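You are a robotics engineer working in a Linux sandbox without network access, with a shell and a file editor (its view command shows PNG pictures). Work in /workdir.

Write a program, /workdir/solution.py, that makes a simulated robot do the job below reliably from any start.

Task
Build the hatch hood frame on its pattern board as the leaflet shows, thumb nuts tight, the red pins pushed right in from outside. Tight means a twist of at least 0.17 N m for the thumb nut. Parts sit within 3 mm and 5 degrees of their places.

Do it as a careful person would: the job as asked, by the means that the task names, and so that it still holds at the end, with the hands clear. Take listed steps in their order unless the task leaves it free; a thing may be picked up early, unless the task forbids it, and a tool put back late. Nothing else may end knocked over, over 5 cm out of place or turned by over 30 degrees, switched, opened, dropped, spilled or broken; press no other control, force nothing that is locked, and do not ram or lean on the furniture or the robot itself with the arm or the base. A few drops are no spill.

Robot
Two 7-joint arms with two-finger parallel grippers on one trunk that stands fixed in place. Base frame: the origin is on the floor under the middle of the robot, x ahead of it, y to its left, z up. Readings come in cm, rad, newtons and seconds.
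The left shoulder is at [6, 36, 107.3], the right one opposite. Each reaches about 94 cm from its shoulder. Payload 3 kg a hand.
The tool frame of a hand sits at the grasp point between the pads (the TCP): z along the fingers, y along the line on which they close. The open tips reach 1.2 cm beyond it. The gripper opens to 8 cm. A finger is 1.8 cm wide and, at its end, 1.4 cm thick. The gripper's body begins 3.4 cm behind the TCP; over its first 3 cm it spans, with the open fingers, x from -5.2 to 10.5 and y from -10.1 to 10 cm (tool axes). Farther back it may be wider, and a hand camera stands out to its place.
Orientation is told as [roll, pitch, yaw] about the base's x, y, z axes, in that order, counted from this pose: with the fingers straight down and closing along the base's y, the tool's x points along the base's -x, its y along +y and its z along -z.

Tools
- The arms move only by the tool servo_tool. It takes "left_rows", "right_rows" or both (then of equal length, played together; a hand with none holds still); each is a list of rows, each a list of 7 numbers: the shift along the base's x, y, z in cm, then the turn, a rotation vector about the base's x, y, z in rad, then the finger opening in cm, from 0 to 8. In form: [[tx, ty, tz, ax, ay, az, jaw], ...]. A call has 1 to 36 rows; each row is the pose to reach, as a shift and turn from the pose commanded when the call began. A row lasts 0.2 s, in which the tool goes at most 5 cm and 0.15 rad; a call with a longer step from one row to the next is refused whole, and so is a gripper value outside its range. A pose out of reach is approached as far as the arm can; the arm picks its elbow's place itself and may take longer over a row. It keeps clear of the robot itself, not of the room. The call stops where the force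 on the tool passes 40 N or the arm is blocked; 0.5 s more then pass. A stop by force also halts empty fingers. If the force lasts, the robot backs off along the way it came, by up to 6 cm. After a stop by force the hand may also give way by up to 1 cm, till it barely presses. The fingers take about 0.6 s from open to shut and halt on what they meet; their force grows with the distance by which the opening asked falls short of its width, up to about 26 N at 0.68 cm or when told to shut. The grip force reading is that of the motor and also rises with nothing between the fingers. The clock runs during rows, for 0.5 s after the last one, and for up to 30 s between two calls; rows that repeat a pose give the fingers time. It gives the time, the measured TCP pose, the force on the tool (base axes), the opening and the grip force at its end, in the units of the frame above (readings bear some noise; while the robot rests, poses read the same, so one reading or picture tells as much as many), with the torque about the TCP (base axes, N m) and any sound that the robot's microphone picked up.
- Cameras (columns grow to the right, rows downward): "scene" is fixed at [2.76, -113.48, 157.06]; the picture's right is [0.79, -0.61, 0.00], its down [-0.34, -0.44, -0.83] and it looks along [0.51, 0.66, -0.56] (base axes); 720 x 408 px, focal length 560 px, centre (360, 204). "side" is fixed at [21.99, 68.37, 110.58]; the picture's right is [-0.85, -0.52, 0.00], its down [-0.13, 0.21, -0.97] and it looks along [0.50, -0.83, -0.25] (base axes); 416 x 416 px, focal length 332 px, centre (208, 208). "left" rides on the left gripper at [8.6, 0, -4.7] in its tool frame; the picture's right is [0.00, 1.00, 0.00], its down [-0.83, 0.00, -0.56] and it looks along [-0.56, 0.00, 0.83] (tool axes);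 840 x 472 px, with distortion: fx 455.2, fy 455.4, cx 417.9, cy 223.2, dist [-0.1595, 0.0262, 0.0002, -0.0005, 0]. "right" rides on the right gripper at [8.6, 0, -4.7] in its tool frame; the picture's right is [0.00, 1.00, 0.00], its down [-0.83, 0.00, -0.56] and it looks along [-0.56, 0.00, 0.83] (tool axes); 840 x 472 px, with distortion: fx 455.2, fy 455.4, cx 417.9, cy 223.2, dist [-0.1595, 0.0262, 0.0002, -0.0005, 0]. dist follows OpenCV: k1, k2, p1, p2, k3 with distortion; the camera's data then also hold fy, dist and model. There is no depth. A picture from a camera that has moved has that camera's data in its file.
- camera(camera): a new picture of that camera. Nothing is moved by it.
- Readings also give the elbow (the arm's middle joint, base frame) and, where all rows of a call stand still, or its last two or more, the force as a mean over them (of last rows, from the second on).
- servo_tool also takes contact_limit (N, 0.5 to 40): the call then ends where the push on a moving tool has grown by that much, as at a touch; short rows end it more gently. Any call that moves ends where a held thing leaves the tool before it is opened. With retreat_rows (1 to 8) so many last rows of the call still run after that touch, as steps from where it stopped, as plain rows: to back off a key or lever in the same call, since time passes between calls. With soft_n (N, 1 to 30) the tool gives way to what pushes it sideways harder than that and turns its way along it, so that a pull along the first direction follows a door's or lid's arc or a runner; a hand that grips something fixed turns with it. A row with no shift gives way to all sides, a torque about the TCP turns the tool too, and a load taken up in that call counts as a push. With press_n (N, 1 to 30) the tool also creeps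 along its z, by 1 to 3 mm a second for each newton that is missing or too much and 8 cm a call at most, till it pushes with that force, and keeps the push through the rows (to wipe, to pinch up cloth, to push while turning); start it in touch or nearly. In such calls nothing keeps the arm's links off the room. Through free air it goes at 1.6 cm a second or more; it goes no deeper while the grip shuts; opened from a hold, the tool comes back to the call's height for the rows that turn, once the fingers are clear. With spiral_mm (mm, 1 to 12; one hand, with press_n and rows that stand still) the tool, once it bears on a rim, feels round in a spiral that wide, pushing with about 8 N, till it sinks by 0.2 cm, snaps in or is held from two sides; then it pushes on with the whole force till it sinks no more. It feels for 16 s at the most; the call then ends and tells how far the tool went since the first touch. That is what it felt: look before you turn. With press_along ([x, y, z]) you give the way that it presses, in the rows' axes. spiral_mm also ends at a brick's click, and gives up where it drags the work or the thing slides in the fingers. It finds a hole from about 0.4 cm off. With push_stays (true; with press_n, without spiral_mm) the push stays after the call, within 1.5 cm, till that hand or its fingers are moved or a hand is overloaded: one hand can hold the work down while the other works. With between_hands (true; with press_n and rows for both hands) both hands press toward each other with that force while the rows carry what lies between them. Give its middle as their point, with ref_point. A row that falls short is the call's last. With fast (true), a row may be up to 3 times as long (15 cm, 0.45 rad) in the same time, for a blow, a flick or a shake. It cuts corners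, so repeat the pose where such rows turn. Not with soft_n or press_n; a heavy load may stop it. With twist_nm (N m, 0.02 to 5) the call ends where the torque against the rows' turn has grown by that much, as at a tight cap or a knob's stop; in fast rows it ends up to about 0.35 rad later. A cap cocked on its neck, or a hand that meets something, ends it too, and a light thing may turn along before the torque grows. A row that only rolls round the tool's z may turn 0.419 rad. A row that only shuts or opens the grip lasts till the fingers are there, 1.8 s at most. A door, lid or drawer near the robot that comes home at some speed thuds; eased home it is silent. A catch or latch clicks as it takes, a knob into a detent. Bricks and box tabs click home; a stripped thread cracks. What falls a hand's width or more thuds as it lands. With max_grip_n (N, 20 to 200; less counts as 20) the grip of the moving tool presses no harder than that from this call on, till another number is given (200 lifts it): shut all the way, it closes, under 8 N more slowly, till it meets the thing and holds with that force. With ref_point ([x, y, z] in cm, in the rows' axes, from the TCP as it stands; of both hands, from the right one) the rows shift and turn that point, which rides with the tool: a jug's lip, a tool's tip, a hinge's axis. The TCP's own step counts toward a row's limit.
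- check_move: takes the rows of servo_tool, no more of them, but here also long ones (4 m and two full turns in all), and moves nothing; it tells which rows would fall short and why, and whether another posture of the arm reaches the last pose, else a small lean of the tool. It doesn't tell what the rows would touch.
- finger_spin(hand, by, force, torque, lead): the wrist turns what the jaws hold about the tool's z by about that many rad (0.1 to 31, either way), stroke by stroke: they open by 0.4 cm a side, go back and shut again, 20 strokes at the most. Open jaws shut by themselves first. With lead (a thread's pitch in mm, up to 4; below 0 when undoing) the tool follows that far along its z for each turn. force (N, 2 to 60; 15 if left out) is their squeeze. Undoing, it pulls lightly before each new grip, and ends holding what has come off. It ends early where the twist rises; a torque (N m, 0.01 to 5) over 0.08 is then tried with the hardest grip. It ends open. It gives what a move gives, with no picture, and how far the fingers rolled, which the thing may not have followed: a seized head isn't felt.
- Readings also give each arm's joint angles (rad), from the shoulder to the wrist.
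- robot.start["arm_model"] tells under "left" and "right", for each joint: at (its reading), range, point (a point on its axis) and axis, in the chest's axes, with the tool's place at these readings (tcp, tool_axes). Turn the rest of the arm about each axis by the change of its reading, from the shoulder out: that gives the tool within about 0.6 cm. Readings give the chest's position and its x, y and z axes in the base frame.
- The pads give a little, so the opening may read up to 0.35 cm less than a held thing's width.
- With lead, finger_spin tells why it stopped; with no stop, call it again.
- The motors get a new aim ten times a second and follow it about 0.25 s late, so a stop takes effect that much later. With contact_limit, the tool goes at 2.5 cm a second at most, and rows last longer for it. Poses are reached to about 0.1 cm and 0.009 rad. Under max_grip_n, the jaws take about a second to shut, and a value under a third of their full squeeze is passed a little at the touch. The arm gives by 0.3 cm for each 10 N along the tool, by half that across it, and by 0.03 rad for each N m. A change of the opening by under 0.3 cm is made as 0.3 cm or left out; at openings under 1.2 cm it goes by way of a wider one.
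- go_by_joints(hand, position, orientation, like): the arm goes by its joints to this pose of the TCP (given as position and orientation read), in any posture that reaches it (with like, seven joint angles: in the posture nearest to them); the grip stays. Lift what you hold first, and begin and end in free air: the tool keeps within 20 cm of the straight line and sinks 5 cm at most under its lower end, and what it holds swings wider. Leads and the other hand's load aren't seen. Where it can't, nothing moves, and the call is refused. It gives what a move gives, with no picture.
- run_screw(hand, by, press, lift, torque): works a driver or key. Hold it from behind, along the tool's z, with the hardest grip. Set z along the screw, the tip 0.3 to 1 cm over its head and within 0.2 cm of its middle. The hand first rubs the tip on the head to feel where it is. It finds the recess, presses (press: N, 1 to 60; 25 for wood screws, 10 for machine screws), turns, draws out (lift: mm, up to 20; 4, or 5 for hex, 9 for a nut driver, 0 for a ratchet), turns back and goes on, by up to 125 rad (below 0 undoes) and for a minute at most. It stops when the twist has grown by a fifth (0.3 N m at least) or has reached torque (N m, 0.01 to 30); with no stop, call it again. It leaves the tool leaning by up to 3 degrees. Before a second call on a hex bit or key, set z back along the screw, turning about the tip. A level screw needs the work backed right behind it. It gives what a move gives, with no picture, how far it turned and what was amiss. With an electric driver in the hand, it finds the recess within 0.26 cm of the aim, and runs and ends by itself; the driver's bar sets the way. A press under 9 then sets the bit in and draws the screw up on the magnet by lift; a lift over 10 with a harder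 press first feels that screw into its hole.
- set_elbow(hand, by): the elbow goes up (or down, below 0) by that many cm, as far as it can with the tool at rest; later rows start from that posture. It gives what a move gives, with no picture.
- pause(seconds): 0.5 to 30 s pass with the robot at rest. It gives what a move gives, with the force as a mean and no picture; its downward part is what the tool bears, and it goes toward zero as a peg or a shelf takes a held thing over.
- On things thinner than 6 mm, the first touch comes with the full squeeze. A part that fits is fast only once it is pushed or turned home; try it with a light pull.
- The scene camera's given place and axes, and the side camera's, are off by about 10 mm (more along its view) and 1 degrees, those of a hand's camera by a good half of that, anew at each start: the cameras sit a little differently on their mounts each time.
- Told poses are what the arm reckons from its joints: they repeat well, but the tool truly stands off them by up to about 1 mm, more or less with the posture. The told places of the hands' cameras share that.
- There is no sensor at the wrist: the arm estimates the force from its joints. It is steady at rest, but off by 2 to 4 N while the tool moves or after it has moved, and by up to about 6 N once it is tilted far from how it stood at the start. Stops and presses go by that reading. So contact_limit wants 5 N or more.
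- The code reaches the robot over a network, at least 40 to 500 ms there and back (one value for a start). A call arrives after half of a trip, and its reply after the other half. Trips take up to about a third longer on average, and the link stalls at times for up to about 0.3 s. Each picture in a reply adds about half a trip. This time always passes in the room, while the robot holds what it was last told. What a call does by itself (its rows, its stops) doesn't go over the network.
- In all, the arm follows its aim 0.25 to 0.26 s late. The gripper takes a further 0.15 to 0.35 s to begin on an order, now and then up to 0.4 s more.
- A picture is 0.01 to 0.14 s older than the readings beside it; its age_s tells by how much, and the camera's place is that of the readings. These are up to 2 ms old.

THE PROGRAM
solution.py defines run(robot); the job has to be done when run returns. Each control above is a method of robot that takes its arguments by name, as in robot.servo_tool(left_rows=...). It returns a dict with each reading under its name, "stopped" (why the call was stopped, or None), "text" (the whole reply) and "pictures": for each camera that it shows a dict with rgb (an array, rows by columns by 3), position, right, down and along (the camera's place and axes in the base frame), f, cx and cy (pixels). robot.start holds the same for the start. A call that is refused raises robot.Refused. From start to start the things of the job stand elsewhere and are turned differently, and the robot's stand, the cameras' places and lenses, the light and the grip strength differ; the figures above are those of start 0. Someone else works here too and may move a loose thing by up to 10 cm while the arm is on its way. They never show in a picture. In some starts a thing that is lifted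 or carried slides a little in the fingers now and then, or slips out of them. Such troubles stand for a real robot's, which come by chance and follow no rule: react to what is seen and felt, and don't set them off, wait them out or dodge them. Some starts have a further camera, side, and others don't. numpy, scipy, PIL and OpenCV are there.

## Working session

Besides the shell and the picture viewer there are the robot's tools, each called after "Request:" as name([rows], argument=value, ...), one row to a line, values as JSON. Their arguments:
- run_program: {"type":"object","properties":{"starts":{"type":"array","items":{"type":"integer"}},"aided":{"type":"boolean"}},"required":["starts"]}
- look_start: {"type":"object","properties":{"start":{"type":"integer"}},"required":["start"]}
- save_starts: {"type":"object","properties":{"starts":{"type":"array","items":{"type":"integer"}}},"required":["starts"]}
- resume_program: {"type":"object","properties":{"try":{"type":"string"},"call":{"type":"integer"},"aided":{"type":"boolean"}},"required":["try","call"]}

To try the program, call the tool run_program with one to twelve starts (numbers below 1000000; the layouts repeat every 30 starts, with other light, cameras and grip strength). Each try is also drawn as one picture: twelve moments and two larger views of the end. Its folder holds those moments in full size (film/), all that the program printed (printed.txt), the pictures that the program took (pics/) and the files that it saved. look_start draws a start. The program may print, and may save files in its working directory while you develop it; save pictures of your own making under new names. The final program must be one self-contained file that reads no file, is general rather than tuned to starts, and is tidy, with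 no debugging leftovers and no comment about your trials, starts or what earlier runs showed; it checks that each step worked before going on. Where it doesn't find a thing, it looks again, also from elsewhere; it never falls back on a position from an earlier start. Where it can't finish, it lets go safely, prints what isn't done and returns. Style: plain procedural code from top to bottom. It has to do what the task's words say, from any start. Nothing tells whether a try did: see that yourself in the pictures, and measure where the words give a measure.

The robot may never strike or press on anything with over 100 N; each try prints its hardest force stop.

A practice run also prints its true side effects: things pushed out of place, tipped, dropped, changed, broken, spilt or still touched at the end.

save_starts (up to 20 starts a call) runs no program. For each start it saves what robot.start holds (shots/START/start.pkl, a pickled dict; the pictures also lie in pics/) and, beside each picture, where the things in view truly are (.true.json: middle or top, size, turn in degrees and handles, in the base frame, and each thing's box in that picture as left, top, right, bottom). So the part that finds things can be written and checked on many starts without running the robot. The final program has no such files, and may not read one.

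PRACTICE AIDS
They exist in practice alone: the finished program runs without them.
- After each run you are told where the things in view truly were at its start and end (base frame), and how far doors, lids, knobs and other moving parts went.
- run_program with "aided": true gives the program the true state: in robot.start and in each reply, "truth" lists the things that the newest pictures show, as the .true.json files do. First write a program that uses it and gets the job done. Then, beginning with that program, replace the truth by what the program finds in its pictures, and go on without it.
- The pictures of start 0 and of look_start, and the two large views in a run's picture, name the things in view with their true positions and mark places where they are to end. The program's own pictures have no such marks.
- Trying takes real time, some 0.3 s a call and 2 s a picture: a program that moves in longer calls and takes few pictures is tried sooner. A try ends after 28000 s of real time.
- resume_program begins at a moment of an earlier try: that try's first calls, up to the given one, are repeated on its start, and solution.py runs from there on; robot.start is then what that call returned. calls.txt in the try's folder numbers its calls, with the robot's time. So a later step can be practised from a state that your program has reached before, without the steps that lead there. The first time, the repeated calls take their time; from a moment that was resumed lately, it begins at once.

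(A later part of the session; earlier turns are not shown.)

View /workdir/tmp/m.png

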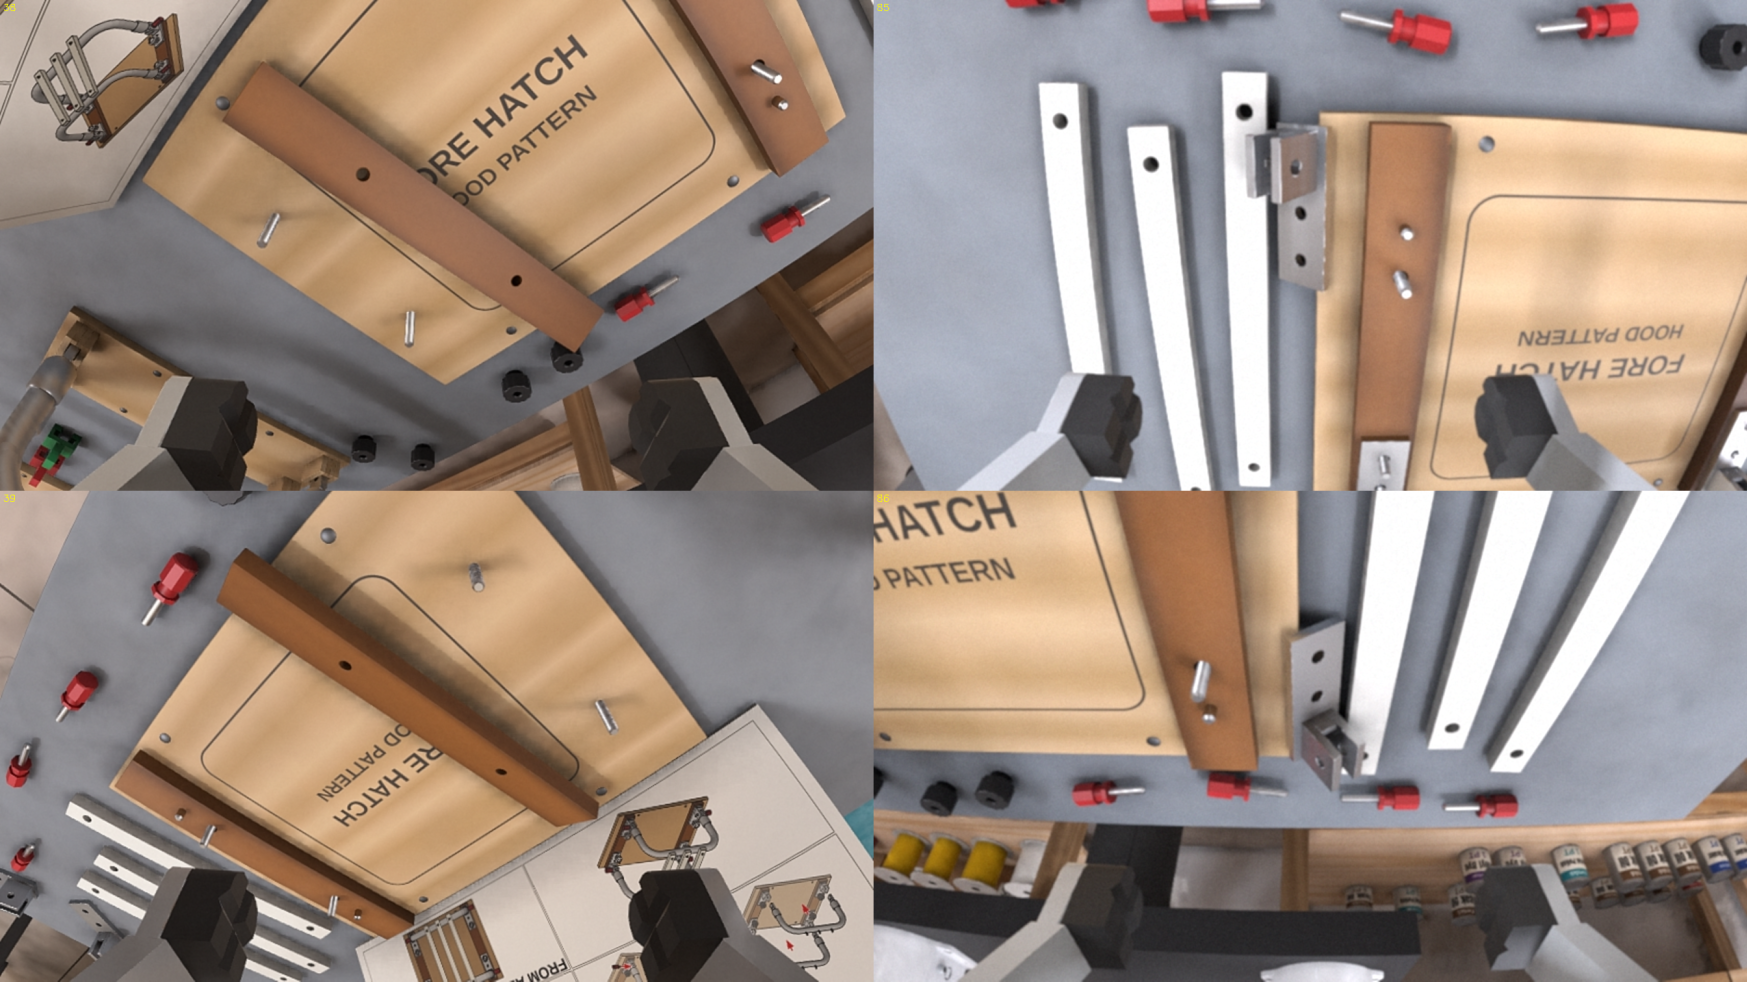

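```bash
cd /workdir && ls && wc -l src/* && cat build.py && cat src/1_shapes.py
```

```text
ba0.py
build.py
calls.py
devkit.py
devlib.py
ed.py
exp
fit0.py
lib.py
mont.py
pics
runs
shots
show.py
simworld.py
solution.py
src
start0
t1.py
t10.py
t11.py
t12.py
t13.py
t14.py
t15.py
t16.py
t17.py
t18.py
t19.py
t2.py
t20.py
t21.py
t22.py
t23.py
t24.py
t25.py
t26.py
t27.py
t28.py
t29.py
t3.py
t30.py
t31.py
t32.py
t33.py
t34.py
t35.py
t36.py
t37.py
t38.py
t39.py
t4.py
t40.py
t41.py
t42.py
t43.py
t44.py
t45.py
t46.py
t47.py
t5.py
t6.py
t7.py
t8.py
t9.py
tmp
truth.py
tune.py
vis0.py
   292 src/1_shapes.py
   285 src/2_vision.py
   105 src/3_arms.py
   191 src/4_moves.py
   240 src/5_looking.py
   258 src/6_planning.py
   204 src/7_survey.py
   312 src/8_handling.py
   195 src/9_job.py
  2082 total
import sys,glob,base64,re,pickle
src=''.join(open(f).read() for f in sorted(glob.glob('/workdir/src/[0-9]*.py')))
args=sys.argv[1:]
if args:
    state=[a for a in args if a.endswith('.pkl')]
    src=src.replace('def run(robot):','def real_run(robot):')+open('/workdir/devkit.py').read()+''.join(open(f).read() for f in args if f.endswith('.py'))
    if state:
        src+='_STATE=%r\n'%base64.b64encode(open(state[0],'rb').read()); print('resume at call',pickle.load(open(state[0],'rb'))[3:])
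else:
    src=re.sub(r'(?m)^ *(note|save_state|show_truth)\(.*\n','',src)
open('/workdir/solution.py','w').write(src)
compile(src,'solution.py','exec'); print(len(src.splitlines()),'lines')
"""Builds the hatch hood frame: pads, deck mounts, thumb nuts, bows, pins and battens.

Parts are found and measured by fitting their edges in the pictures of the hand cameras.
Lengths are in cm, angles in rad, and poses are 4 x 4 matrices in the base frame.
"""
import itertools

import cv2
import numpy as np
from numpy import pi
from numpy.linalg import inv, norm
from scipy.spatial import KDTree
from scipy.spatial.transform import Rotation

X, Y, Z = np.eye(3)
HANDS = ("right", "left")
OTHER = {"right": "left", "left": "right"}


# ---------------------------------------------------------------- poses

def unit(v):
    return v / np.sqrt((v * v).sum(-1, keepdims=True) + 1e-18)


def cross(a, b):
    """As np.cross, but quicker."""
    a, b = np.asarray(a).T, np.asarray(b).T
    return np.array([a[1] * b[2] - a[2] * b[1], a[2] * b[0] - a[0] * b[2], a[0] * b[1] - a[1] * b[0]]).T


def rigid(shift=(0, 0, 0), turn=(0, 0, 0)):
    pose = np.eye(4)
    pose[:3, :3] = cv2.Rodrigues(np.array(turn, float))[0]
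    pose[:3, 3] = shift
    return pose


def flat(x, y, z, yaw=0.0):
    return rigid((x, y, z), (0, 0, yaw))


def frame(origin, z_axis, y_hint=None):
    """The pose at origin with this z axis and its y axis nearest to the hint."""
    z = unit(np.array(z_axis, float))
    if y_hint is None:
        y_hint = Y if abs(z[1]) < 0.9 else X
    x = unit(cross(y_hint, z))
    pose = np.eye(4)
    pose[:3] = np.array([x, cross(z, x), z, origin]).T
    return pose


def shifted(pose, shift):
    return rigid(shift) @ pose


def turned(pose, turn, about):
    return rigid(about) @ rigid(turn=turn) @ rigid(-np.asarray(about)) @ pose


def transform(pose, points):
    return np.asarray(points, float) @ pose[:3, :3].T + pose[:3, 3]


def turn_between(start, end):
    return Rotation.from_matrix(end[:3, :3] @ start[:3, :3].T).as_rotvec()


def between_poses(a, b, share):
    return shifted(turned(a, share * turn_between(a, b), a[:3, 3]), share * (b[:3, 3] - a[:3, 3]))


def distance(a, b):
    return norm(a[:3, 3] - b[:3, 3])


def tilt_of(pose):
    return np.arccos(np.clip(pose[2, 2], -1, 1))


def yaw_of(pose):
    return np.arctan2(pose[1, 0], pose[0, 0])


def wrap(angle):
    return (angle + pi) % (2 * pi) - pi


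# ---------------------------------------------------------------- shapes
# A shape holds edge samples (point, tangent, the normals of both faces, and a signed radius
# where the edge is the contour of a rod) and solids (pose, half sizes, round or not).

def shape(edges=(), solids=()):
    return {"edges": np.vstack([np.zeros((0, 13)), *edges]), "solids": list(solids)}


def join(*shapes):
    return shape([s["edges"] for s in shapes], [solid for s in shapes for solid in s["solids"]])


def placed(pose, body):
    edges = body["edges"].copy()
    edges[:, :12] = (edges[:, :12].reshape(-1, 3) @ pose[:3, :3].T).reshape(-1, 12)
    edges[:, :3] += pose[:3, 3]
    return shape([edges], [(pose @ at, half, is_round) for at, half, is_round in body["solids"]])


def segment(a, b, face, other_face, radius=0.0):
    a, b = np.array(a, float), np.array(b, float)
    length = norm(b - a)
    count = int(max(1, min(length / 0.14, 12), length / 0.4))
    points = a + np.outer((np.arange(count) + 0.5) / count, b - a)
    return np.c_[points, np.tile(np.r_[unit(b - a), face, other_face, radius], (count, 1))]


def circle(centre, axis, radius, walled=False):
    at = frame(centre, axis)
    angles = np.linspace(0, 2 * pi, int(max(24, 30 * radius)), endpoint=False)
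    radial = np.outer(np.cos(angles), at[:3, 0]) + np.outer(np.sin(angles), at[:3, 1])
    face = np.tile(at[:3, 2], (len(angles), 1))
    return np.c_[at[:3, 3] + radius * radial, cross(face, radial), face,
                 radial if walled else face, 0 * angles]


def prism_edges(corners, z0, z1):
    corners = np.array(corners, float)
    following = np.roll(corners, -1, axis=0)
    sides = unit(cross(np.c_[following - corners, np.zeros(len(corners))], Z))
    edges = []
    for k, (a, b) in enumerate(zip(corners, following)):
        edges += [segment([*a, z0], [*a, z1], sides[k - 1], sides[k]),
                  segment([*a, z1], [*b, z1], sides[k], Z),
                  segment([*a, z0], [*b, z0], sides[k], -Z)]
    return edges


def box_solid(xs, ys, zs):
    low, high = np.sort([xs, ys, zs], axis=1).T
    return rigid((low + high) / 2), (high - low) / 2, False


def rod_solid(a, b, radius):
    a, b = np.array(a, float), np.array(b, float)
    return frame((a + b) / 2, b - a), np.array([radius, radius, norm(b - a) / 2]), True


def box(xs, ys, zs):
    (x0, x1), (y0, y1) = sorted(xs), sorted(ys)
    return shape(prism_edges([(x0, y0), (x1, y0), (x1, y1), (x0, y1)], *zs), [box_solid(xs, ys, zs)])


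def rod(a, b, radius, caps=(False, True)):
    axis = np.subtract(b, a)
    edges = [segment(a, b, Z, Z, side * radius) for side in (1, -1)]
    edges += [circle(end, side * axis, radius, walled=True)
              for end, side, shown in zip((a, b), (-1, 1), caps) if shown]
    return shape(edges, [rod_solid(a, b, radius)])


def hole(centre, axis, radius):
    return shape([circle(centre, axis, radius)])


def surface_points(body, step=0.45):
    """Points all over the solids of a shape, to keep the arms away from."""
    clouds = []
    for at, half, is_round in body["solids"]:
        spacing = max(step, np.sort(half)[1] / 16)
        grid = np.stack(np.meshgrid(*[np.linspace(-1, 1, int(2 * h / spacing) + 2) for h in half]), -1)
        grid = grid[np.abs(grid).max(-1) == 1]
        if is_round:
            grid[:, :2] = unit(grid[:, :2]) * np.abs(grid[:, :2]).max(1, keepdims=True)
        clouds.append(transform(at, grid * half))
    return np.vstack(clouds)


# ---------------------------------------------------------------- the kit

SIGNS = (1, -1)
CORNERS = list(itertools.product(SIGNS, SIGNS))
BOARD_THICKNESS, PAD_THICKNESS, PLATE_THICKNESS = 1.2, 1.2, 0.5
STUD_X, STUD_Y, STUD_HEIGHT = 5.8, 13.0, 3.0
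FORK_OFFSET, FORK_HALF_WIDTH, FORK_SPACING, PIN_HEIGHT = 5.2, 0.94, 26.04, 2.2
BOW_HEIGHT, PEG_SPACING = 15.0, 5.5
NUT_HEIGHT, PIN_LENGTH, PIN_RADIUS = 2.0, 2.38, 0.74


def board_shape():
    pieces = [box((-13.5, 13.5), (-17, 17), (-BOARD_THICKNESS, 0))]
    for grow in (-0.06, 0.06):
        line = [(sx * 8.19 + (1.48 + grow) * np.cos(a), sy * 7.98 + (1.48 + grow) * np.sin(a), 0)
                for k, (sx, sy) in enumerate([(1, 1), (-1, 1), (-1, -1), (1, -1)])
                for a in np.linspace(k * pi / 2, (k + 1) * pi / 2, 5)]
        pieces.append(shape([segment(line[k - 1], line[k], Z, Z) for k in range(len(line))]))
    for sx, sy in CORNERS:
        x, y = sx * STUD_X, sy * STUD_Y
        pieces += [hole((sx * 12.2, sy * 9.0, 0.02), Z, 0.39), rod((x, y, 0), (x, y, STUD_HEIGHT), 0.26)]
    return join(*pieces)


def pad_shape():
    top = PAD_THICKNESS
    return join(box((-13.2, 13.2), (-1.8, 1.8), (0, top)),
                *[hole((s * STUD_X, 0, top), Z, 0.345) for s in SIGNS],
                *[rod((s * 8.3, 0, top), (s * 8.3, 0, 1.9), 0.25) for s in SIGNS])


def mount_shape():
    """The origin lies under the stud hole, and x points to the fork."""
    top, fork = PLATE_THICKNESS, FORK_OFFSET
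    pieces = [box((-1.4, 6.8), (-1.4, 1.4), (0, top))]
    pieces += [hole((x, 0, z), face, 0.345) for x in (0, 2.5) for z, face in ((top, Z), (0, -Z))]
    for s in SIGNS:
        pieces += [box((fork - 1.36, fork + 1.36), (s * 0.47, s * FORK_HALF_WIDTH), (top, 3.28)),
                   box((fork + s * 1.06, fork + s * 1.36), (-0.47, 0.47), (top, 1.6)),
                   hole((fork, s * FORK_HALF_WIDTH, PIN_HEIGHT), s * Y, 0.36),
                   hole((fork, s * 0.47, PIN_HEIGHT), -s * Y, 0.36)]
    return join(*pieces)


def nut_shape():
    knob, bore = rod((0, 0, 0.8), (0, 0, NUT_HEIGHT), 1.16, caps=(True, True)), NUT_HEIGHT - 0.1
    return join(shape([knob["edges"]], [rod_solid((0, 0, 0.8), (0, 0, bore), 1.16)]),
                rod((0, 0, 0), (0, 0, 0.8), 0.72, caps=(True, False)),
                hole((0, 0, NUT_HEIGHT), Z, 0.42), hole((0, 0, bore), Z, 0.32), hole((0, 0, 0), -Z, 0.34))


def bow_shape():
    """The origin lies midway between the feet, and y runs from foot to foot."""
    bend, top = 5.0, BOW_HEIGHT
    pieces = [rod((0, bend - STUD_Y, top), (0, STUD_Y - bend, top), 1.09, caps=(False, False))]
    for s in SIGNS:
        y = s * STUD_Y
        arc = [(0, y - s * bend * (1 - np.cos(a)), top - bend * (1 - np.sin(a))) for a in np.linspace(0, pi / 2, 11)]
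        line = [(0, y, 6.4)] + arc
        pieces += [rod(a, b, 1.09, caps=(False, False)) for a, b in zip(line, line[1:])]
        pieces += [rod((0, y, 3.85), (0, y, 6.35), 1.39), box((-1, 1), (y - 0.4, y + 0.4), (0, 3.2)),
                   hole((0, y + 0.4, 1.7), Y, 0.36), hole((0, y - 0.4, 1.7), -Y, 0.36)]
    pieces += [rod((0, k * PEG_SPACING, top + 1.1), (0, k * PEG_SPACING, top + 2.55), 0.27) for k in (-1, 0, 1)]
    return join(*pieces)


def pin_shape():
    """The origin lies on the face of the collar, and x points to the tip."""
    octagon = [(0.8 * np.cos(a), 0.8 * np.sin(a)) for a in np.arange(0.5, 8) * pi / 4]
    along_x = frame((0, 0, 0), X, Z)
    pieces = [rod((0, 0, 0), (PIN_LENGTH, 0, 0), 0.3, caps=(False, False)), hole((PIN_LENGTH + 0.05, 0, 0), X, 0.13),
              rod((-1.0, 0, 0), (-0.31, 0, 0), 0.545, caps=(False, False))]
    for back, front in ((-0.31, 0.0), (-2.55, -1.0)):
        solid = rod_solid((0, 0, back), (0, 0, front), PIN_RADIUS - 0.02)
        pieces.append(placed(along_x, shape(prism_edges(octagon, back, front), [solid])))
    return join(*pieces)


def batten_shape():
    return join(box((-12.8, 12.8), (-1, 1), (0, 1.05)), *[hole((s * 11, 0, 1.05), Z, 0.395) for s in SIGNS])


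def rack_shape():
    pieces = [box((-15.0, 15.0), (-5.66, 5.66), (0, 0.8))]
    for sx, sy in CORNERS:
        xs, ys, zs = sx * np.array([11.9, 12.45, 13.55, 14.1]), sy * np.array([1.89, 2.45, 4.75, 5.31]), (0.8, 2.6)
        walls = [box_solid(*sides, zs) for k in (0, 2) for sides in ((xs[k:k + 2], ys[::3]), (xs[::3], ys[k:k + 2]))]
        pieces += [shape([box(xs[::3], ys[::3], zs)["edges"]], walls), hole((sx * 6.0, sy * 4.46, 0.82), Z, 0.39)]
    return join(*pieces)


def weight_shape():
    """The red weight, which is no part of the job."""
    return join(rod((0, 0, 0), (0, 0, 1.4), 3.7, caps=(True, True)), rod((0, 0, 1.4), (0, 0, 3.8), 1.1), rod((0, 0, 3.8), (0, 0, 5.4), 1.5))


def leaflet_shape():
    """The leaning leaflet, from its lower edge."""
    return placed(rigid(turn=0.53 * Y), box((0, 0.6), (-21.2, 21.2), (0, 31.5)))


SHAPES = {"board": board_shape(), "pad": pad_shape(), "mount": mount_shape(), "nut": nut_shape(),
          "bow": bow_shape(), "pin": pin_shape(), "batten": batten_shape(), "rack": rack_shape(), "weight": weight_shape(),
          "leaflet": leaflet_shape(), "unseen": join(*[box((-20, 20), (s * 28, s * 55), (0, 19)) for s in SIGNS])}
CLOUDS = {kind: surface_points(body) for kind, body in SHAPES.items()}
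MIDDLES = {kind: cloud.mean(0) for kind, cloud in CLOUDS.items()}
RADII = {kind: norm(cloud - MIDDLES[kind], axis=1).max() for kind, cloud in CLOUDS.items()}


def solids_of(kind, pose):
    return [(pose @ at, half, is_round) for at, half, is_round in SHAPES[kind]["solids"]]


def middle_of(kind, pose):
    return transform(pose, MIDDLES[kind])
```

```bash
cd /workdir && cat src/2_vision.py
```

```text
# ---------------------------------------------------------------- edges in pictures
# A view holds a picture, its lens, the camera's pose ("eye"), the solids of the robot that may
# hide things ("arms"), and perhaps a mask of the pixels that are to be heeded ("open").

def make_view(picture):
    axes = Rotation.from_matrix(np.column_stack([picture[k] for k in ("right", "down", "along")]))
    told = rigid(picture["position"], axes.as_rotvec())
    return {"image": picture["rgb"], "told": told, "eye": told, "arms": [], "open": None,
            "focal": np.array([picture["f"], picture.get("fy", picture["f"])]),
            "centre": np.array([picture["cx"], picture["cy"]]),
            "dist": np.array(picture.get("dist", np.zeros(5)), float)}


def smoothed(view):
    return cv2.GaussianBlur(view["image"].astype(np.float32), (0, 0), 0.7)


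def project(view, points):
    """Pixels of points that are given in the camera's frame."""
    depth = np.maximum(points[..., 2], 0.5)
    x, y = np.clip(points[..., 0] / depth, -3, 3), np.clip(points[..., 1] / depth, -3, 3)
    k1, k2, p1, p2, k3 = view["dist"]
    r = x * x + y * y
    gain = 1 + r * (k1 + r * (k2 + r * k3))
    bent = np.stack([x * gain + 2 * p1 * x * y + p2 * (r + 2 * x * x),
                     y * gain + 2 * p2 * x * y + p1 * (r + 2 * y * y)], -1)
    return bent * view["focal"] + view["centre"]


def in_picture(view, points, border=4):
    pixels = project(view, points)
    size = np.array(view["image"].shape[1::-1])
    return (points[..., 2] > 1) & (pixels > border).all(-1) & (pixels < size - border).all(-1)


def sample(image, pixels):
    pixels = pixels.astype(np.float32)
    return cv2.remap(image, pixels[..., 0], pixels[..., 1], cv2.INTER_CUBIC, borderMode=cv2.BORDER_REPLICATE)


def heeded(view, pixels):
    return 1.0 if view["open"] is None else sample(view["open"], pixels)


def hidden(points, eye, solids, grow):
    """Which points have one of the solids between them and the eye."""
    result = np.zeros(len(points), bool)
    if not solids or not len(points):
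        return result
    sight = unit(points - eye)
    for at, half, is_round in solids:
        middle = at[:3, 3] - eye
        near = np.flatnonzero(~result & (middle @ middle - (sight @ middle) ** 2 < (norm(half) + 0.3) ** 2))
        if not len(near):
            continue
        start = (points[near] - at[:3, 3]) @ at[:3, :3]
        way = (eye - points[near]) @ at[:3, :3] + 1e-9
        limits = np.array([(s * (half + grow) - start) / way for s in SIGNS])
        enter, leave = limits.min(0).max(1), limits.max(0).min(1)
        if is_round:
            a, b = (way[:, :2] ** 2).sum(1), (start[:, :2] * way[:, :2]).sum(1)
            root = np.sqrt(np.maximum(b * b - a * ((start[:, :2] ** 2).sum(1) - (half[0] + grow) ** 2), 0))
            enter, leave = np.maximum(enter, (-b - root) / a), np.minimum(leave, (-b + root) / a)
        result[near] = np.maximum(enter, 0.03 / norm(way, axis=1) * (grow > 0)) < np.minimum(leave, 1)
    return result


def outline(body, eye):
    """Points and tangents of the edges that a shape shows to an eye in its own frame."""
    edges = body["edges"]
    points, tangents, radius = edges[:, :3].copy(), edges[:, 3:6], edges[:, 12:]
    sight = eye - points
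    facing = ((sight * edges[:, 6:9]).sum(1) > 0) | ((sight * edges[:, 9:12]).sum(1) > 0) | (radius[:, 0] != 0)
    across = sight - tangents * (sight * tangents).sum(1, keepdims=True)
    ratio = np.minimum(np.abs(radius) / np.maximum(norm(across, axis=1, keepdims=True), 1e-6), 1)
    points += np.abs(radius) * ratio * unit(across) + radius * np.sqrt(1 - ratio ** 2) * cross(tangents, unit(across))
    facing &= norm(across, axis=1) > 0.15 * norm(sight, axis=1)
    points, tangents = points[facing], tangents[facing]
    free = ~hidden(points, eye, body["solids"], -0.03)
    return points[free], tangents[free]


def visible_edges(view, body, pose, blockers):
    """The outline of a shape, in its own frame, without what the picture misses or other things hide."""
    to_camera = inv(view["eye"]) @ pose
    points, tangents = outline(body, inv(to_camera)[:3, 3])
    seen = transform(to_camera, points)
    keep = np.flatnonzero(in_picture(view, seen) & (heeded(view, project(view, seen)[None]) > 0.5) if len(seen) else [])
    world, eye = transform(pose, points[keep]), view["eye"][:3, 3]
    keep = keep[~(hidden(world, eye, view["arms"], 0.08) | hidden(world, eye, blockers, -0.08))]
    keep = keep[np.linspace(0, len(keep) - 1, min(len(keep), 700)).astype(int)]
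    return points[keep], tangents[keep]


def edge_candidates(view, points, tangents, reach):
    """Across each expected edge: the normal in the picture, and the offset and strength of the edges there."""
    pixels = project(view, points)
    along = unit(project(view, points + 0.01 * tangents) - pixels)
    normal = along[:, ::-1] * (-1, 1)
    steps = np.arange(-reach - 1, reach + 2.0)
    line = pixels[:, None] + steps[:, None] * normal[:, None]
    image = smoothed(view)
    gradients = (cv2.Scharr(image, -1, dx, 1 - dx, scale=1 / 96) for dx in (1, 0))
    gx, gy = (sum(sample(g, line + k * along[:, None]) for k in (-1.5, 0, 1.5)) for g in gradients)
    across, lengthwise = (((gx * d[:, :1, None] + gy * d[:, 1:, None]) ** 2).mean(2) for d in (normal, along))
    strength = np.maximum(across - 3 * lengthwise, 0) / (across + lengthwise + 9) * heeded(view, line)
    before, here, after = (np.log(across[:, k:k + len(steps) - 2] + 1e-3) for k in range(3))
    peak = (here >= before) & (here > after)
    offsets = steps[1:-1] + peak * 0.5 * (before - after) / np.minimum(before - 2 * here + after, -1e-6)
    return normal, offsets, strength[:, 1:-1] * peak


def settle(x, jacobian, offsets, strength, widths):
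    """Draws the parameters to the nearest edges, ever more narrowly. Returns them and each point's match."""
    rows = np.arange(len(offsets))
    for width in widths:
        misses = offsets - (jacobian @ x)[:, None]
        weights = strength / (1 + (misses / width) ** 2) ** 2
        best = weights.argmax(1)
        weighted = jacobian.T * weights[rows, best] / (2.0 + width ** 2)
        x = np.linalg.solve(weighted @ jacobian + np.eye(len(x)), weighted @ offsets[rows, best])
    return x, (strength * np.exp(-0.5 * ((offsets - (jacobian @ x)[:, None]) / 1.1) ** 2)).max(1)


def promising_starts(jacobian, offsets, strength, reach):
    """Among random parameters, a few distinct ones that put the outline near many edges."""
    trials = np.random.default_rng(0).normal(size=(2500, jacobian.shape[1]))
    nearness = cv2.GaussianBlur(cv2.dilate(strength.astype(np.float32), np.ones((1, 1 + 2 * (reach // 12 + 1)))), (5, 1), 0)
    nearness = np.pad(nearness, ((0, 0), (1, 1)))
    rows = np.arange(0, len(offsets), 1 + len(offsets) // 500)
    shifts = trials @ jacobian[rows].T + offsets[rows, reach]
    columns = np.clip(np.rint(shifts - 2 * offsets[rows, reach]).astype(int) + reach + 1, 0, 2 * reach + 2)
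    starts = []
    for k in np.argsort(-nearness[rows, columns].sum(1))[:80]:
        if len(starts) < 8 and all(np.abs(shifts[k] - shifts[j]).mean() > 0.08 * reach for j in starts):
            starts.append(k)
    return list(trials[starts])


def fit(body, views, place, spread, blockers=()):
    """Finds the parameters that lay a shape's outline on the edges in the views.

    place(parameters) gives the shape's pose as each view has it; the parameters are expected
    within about spread of zero. Also returns the share of the outline that met an edge, and
    the number of outline points in sight.
    """
    spread = np.array(spread, float)
    x, match = np.zeros(len(spread)), np.zeros(0)
    for stage in range(3):
        def to_cameras(at):
            return [inv(view["eye"]) @ pose for view, pose in zip(views, place(at * spread))]

        poses, nudged = to_cameras(x), [to_cameras(x + 0.01 * e) for e in np.eye(len(x))]
        seen = []
        for k, view in enumerate(views):
            points, tangents = visible_edges(view, body, view["eye"] @ poses[k], blockers)
            if len(points) >= 5:
                here = transform(poses[k], points)
                flow = [project(view, transform(other[k], points)) - project(view, here) for other in nudged]
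                seen.append((view, here, tangents @ poses[k][:3, :3].T, np.stack(flow, -1) / 0.01))
        if not seen:
            return x * spread, 0.0, 0
        typical = np.median(np.concatenate([norm(flow, axis=(1, 2)) for *_, flow in seen]))
        reach = int(np.clip(2.2 * typical, 5, (60, 9, 5)[stage]))
        found = [edge_candidates(view, points, tangents, reach) for view, points, tangents, _ in seen]
        jacobian = np.vstack([np.einsum("ni,nik->nk", f[0], s[3]) for f, s in zip(found, seen)])
        offsets, strength = (np.vstack([f[k] for f in found]) for k in (1, 2))
        offsets += (jacobian @ x)[:, None]
        fine = [2.0, 1.5, 1.2, 1.0, 1.0]
        results = [settle(x, jacobian, offsets, strength, fine)]
        if stage < 2:
            results.append(settle(x, jacobian, offsets, strength, [*np.geomspace(reach, 2.5, 7), *fine]))
        if stage == 0 and reach > 5:
            results += [settle(start, jacobian, offsets, strength, [2 + reach / 10, 2.5, *fine])
                        for start in promising_starts(jacobian, offsets, strength, reach)]
        x, match = max(results, key=lambda r: r[1].sum() - 0.3 * r[0] @ r[0])
    return x * spread, float(match.mean()), len(match)


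def fit_pose(body, views, guess, spread, blockers=(), axes=np.eye(4)):
    """Refines a pose by shifts along, and turns about, axes that are given in the shape's own frame."""
    free = np.flatnonzero(spread)

    def pose_for(values):
        change = np.zeros(6)
        change[free] = values
        return guess @ axes @ rigid(change[:3], change[3:]) @ inv(axes)

    values, quality, count = fit(body, views, lambda v: [pose_for(v)] * len(views), np.array(spread)[free], blockers)
    return pose_for(values), quality, count


# ---------------------------------------------------------------- searching the bench

def edge_map(views, area, height, scale):
    """The edges that the views agree on at one height, seen from above, by their doubled angle."""
    xs, ys = (np.arange(low + 1.5 / scale, high, 4 / scale) for low, high in area)
    grid = np.stack(np.meshgrid(xs, ys, [height], indexing="ij"), -1)[:, :, 0]
    total = np.zeros((4 * len(xs), 4 * len(ys), 3), np.float32)
    for view in views:
        points = transform(inv(view["eye"]), grid)
        usable = in_picture(view, points)
        usable[usable] = ~hidden(grid[usable], view["eye"][:3, 3], view["arms"], 0.3)
        j, i, columns, rows = cv2.boundingRect(usable.astype(np.uint8))
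        if min(columns, rows) > 2:
            coarse = np.dstack([project(view, points), usable * np.minimum(1, (40 / norm(points, axis=2)) ** 3)])
            fine = cv2.resize(coarse[i:i + rows, j:j + columns].astype(np.float32), None, fx=4, fy=4)
            weight = cv2.erode(fine[..., 2], np.ones((5, 5)), borderValue=0) * heeded(view, fine[..., :2])
            image = sample(smoothed(view), fine[..., :2])
            gx, gy = (cv2.Scharr(image, -1, dx, 1 - dx, scale=1 / 32) for dx in (0, 1))
            xx, yy, xy = (cv2.transform(a * b, np.ones((1, 3)) / 3) for a, b in ((gx, gx), (gy, gy), (gx, gy)))
            scaled = weight / (xx + yy + 60)
            total[4 * i:4 * (i + rows), 4 * j:4 * (j + columns)] += np.dstack([(xx - yy) * scaled, 2 * xy * scaled, weight])
    return total[..., :2] / np.maximum(total[..., 2:], 0.5)


def search(body, views, area, base, yaws, count, scale=7):
    """The likeliest poses of a shape that rests at height base, with their scores."""
    points, tangents = outline(body, 1000 * Z)
    levels = np.round(points[:, 2], 1)
    common = [z for z in np.unique(levels) if np.mean(levels == z) > 0.15]
    maps = {z: edge_map(views, area, base + z, scale) for z in common}
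    half = int(norm(points[:, :2], axis=1).max() * scale) + 2
    best, which = -np.inf, 0
    for number, yaw in enumerate(yaws):
        score = 0
        for z in common:
            cells = np.rint(transform(flat(0, 0, 0, yaw), points[levels == z])[:, :2] * scale).astype(int) + half
            doubled = 2 * (np.arctan2(tangents[levels == z, 1], tangents[levels == z, 0]) + yaw + pi / 2)
            for k, wave in enumerate((np.cos, np.sin)):
                kernel = np.zeros((2 * half + 1, 2 * half + 1), np.float32)
                np.add.at(kernel, tuple(cells.T), wave(doubled))
                score = score + cv2.filter2D(maps[z][..., k], -1, kernel, borderType=cv2.BORDER_CONSTANT)
        score /= np.isin(levels, common).sum()
        best, which = np.maximum(best, score), np.where(score > best, number, which)
    found = []
    for _ in range(count):
        i, j = np.unravel_index(best.argmax(), best.shape)
        found.append((flat(area[0][0] + i / scale, area[1][0] + j / scale, base, yaws[which[i, j]]), float(best[i, j])))
        cv2.circle(best, (int(j), int(i)), int(1.2 * scale), -1, -1)
    return found


def edge_volume(views, area, heights, scale):
    """For each of eight directions, from 0 to 4, how clear an edge the views show at or next to each height and place."""
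    doubled = np.arange(8) * pi / 4
    layers = []
    for height in heights:
        strength = edge_map(views, area, height, scale) @ np.float32([np.cos(doubled), np.sin(doubled)])
        layers.append(cv2.dilate(np.clip(6 * strength, 0, 4).astype(np.uint8), np.ones((3, 3)))[::2, ::2])
    return np.ascontiguousarray(np.transpose(layers, (3, 0, 1, 2)))


def search_tilted(body, views, area, levels, tilts, yaws, scale):
    """For each tilt, the likeliest poses of a shape whose lowest point lies between two levels, with their scores."""
    cell, rise, cloud = 2 / scale, 2.8 / scale, surface_points(body)
    middle = cloud.mean(0)
    rim = int(norm(cloud - middle, axis=1).max() / cell) + 2
    tallest = max(np.ptp(cloud @ tilt[2, :3]) for tilt in tilts)
    volume = edge_volume(views, area, np.arange(levels[0], levels[1] + tallest + 3 * rise, rise), scale)
    size = (int((levels[1] - levels[0]) / rise) + 1, *volume.shape[2:])
    volume = np.pad(volume, ((0, 0), (0, 0), (rim, rim), (rim, rim)))
    found = []
    for tilt in tilts:
        lying = shifted(tilt, -transform(tilt, middle) * (1, 1, 0) - transform(tilt, cloud)[:, 2].min() * Z)
        points, tangents = outline(body, 1000 * lying[2, :3])
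        chosen = np.linspace(0, len(points) - 1, 60).astype(int)
        points, tangents = transform(lying, points[chosen]), tangents[chosen] @ lying[:3, :3].T
        for sector in np.array_split(yaws, 4):
            scores = np.zeros((len(sector), *size), np.uint8)
            for yaw, score in zip(sector, scores):
                cells = np.rint(transform(flat(0, 0, 0, yaw), points) / (cell, cell, rise)).astype(int) + (rim, rim, 0)
                directions = np.rint((np.arctan2(tangents[:, 1], tangents[:, 0]) + yaw + pi / 2) * 8 / pi).astype(int) % 8
                for direction, (i, j, k) in zip(directions.tolist(), cells.clip(0).tolist()):
                    score += volume[direction, k:k + size[0], i:i + size[1], j:j + size[2]]
            best = scores.max((0, 1))
            for _ in range(2):
                i, j = np.unravel_index(best.argmax(), best.shape)
                number, k = np.unravel_index(scores[..., i, j].argmax(), scores.shape[:2])
                at = flat(area[0][0] + i * cell, area[1][0] + j * cell, levels[0] + k * rise, sector[number])
                found.append((int(best[i, j]), at @ lying))
                cv2.circle(best, (int(j), int(i)), int(2.5 / cell), 0, -1)
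    return found
```

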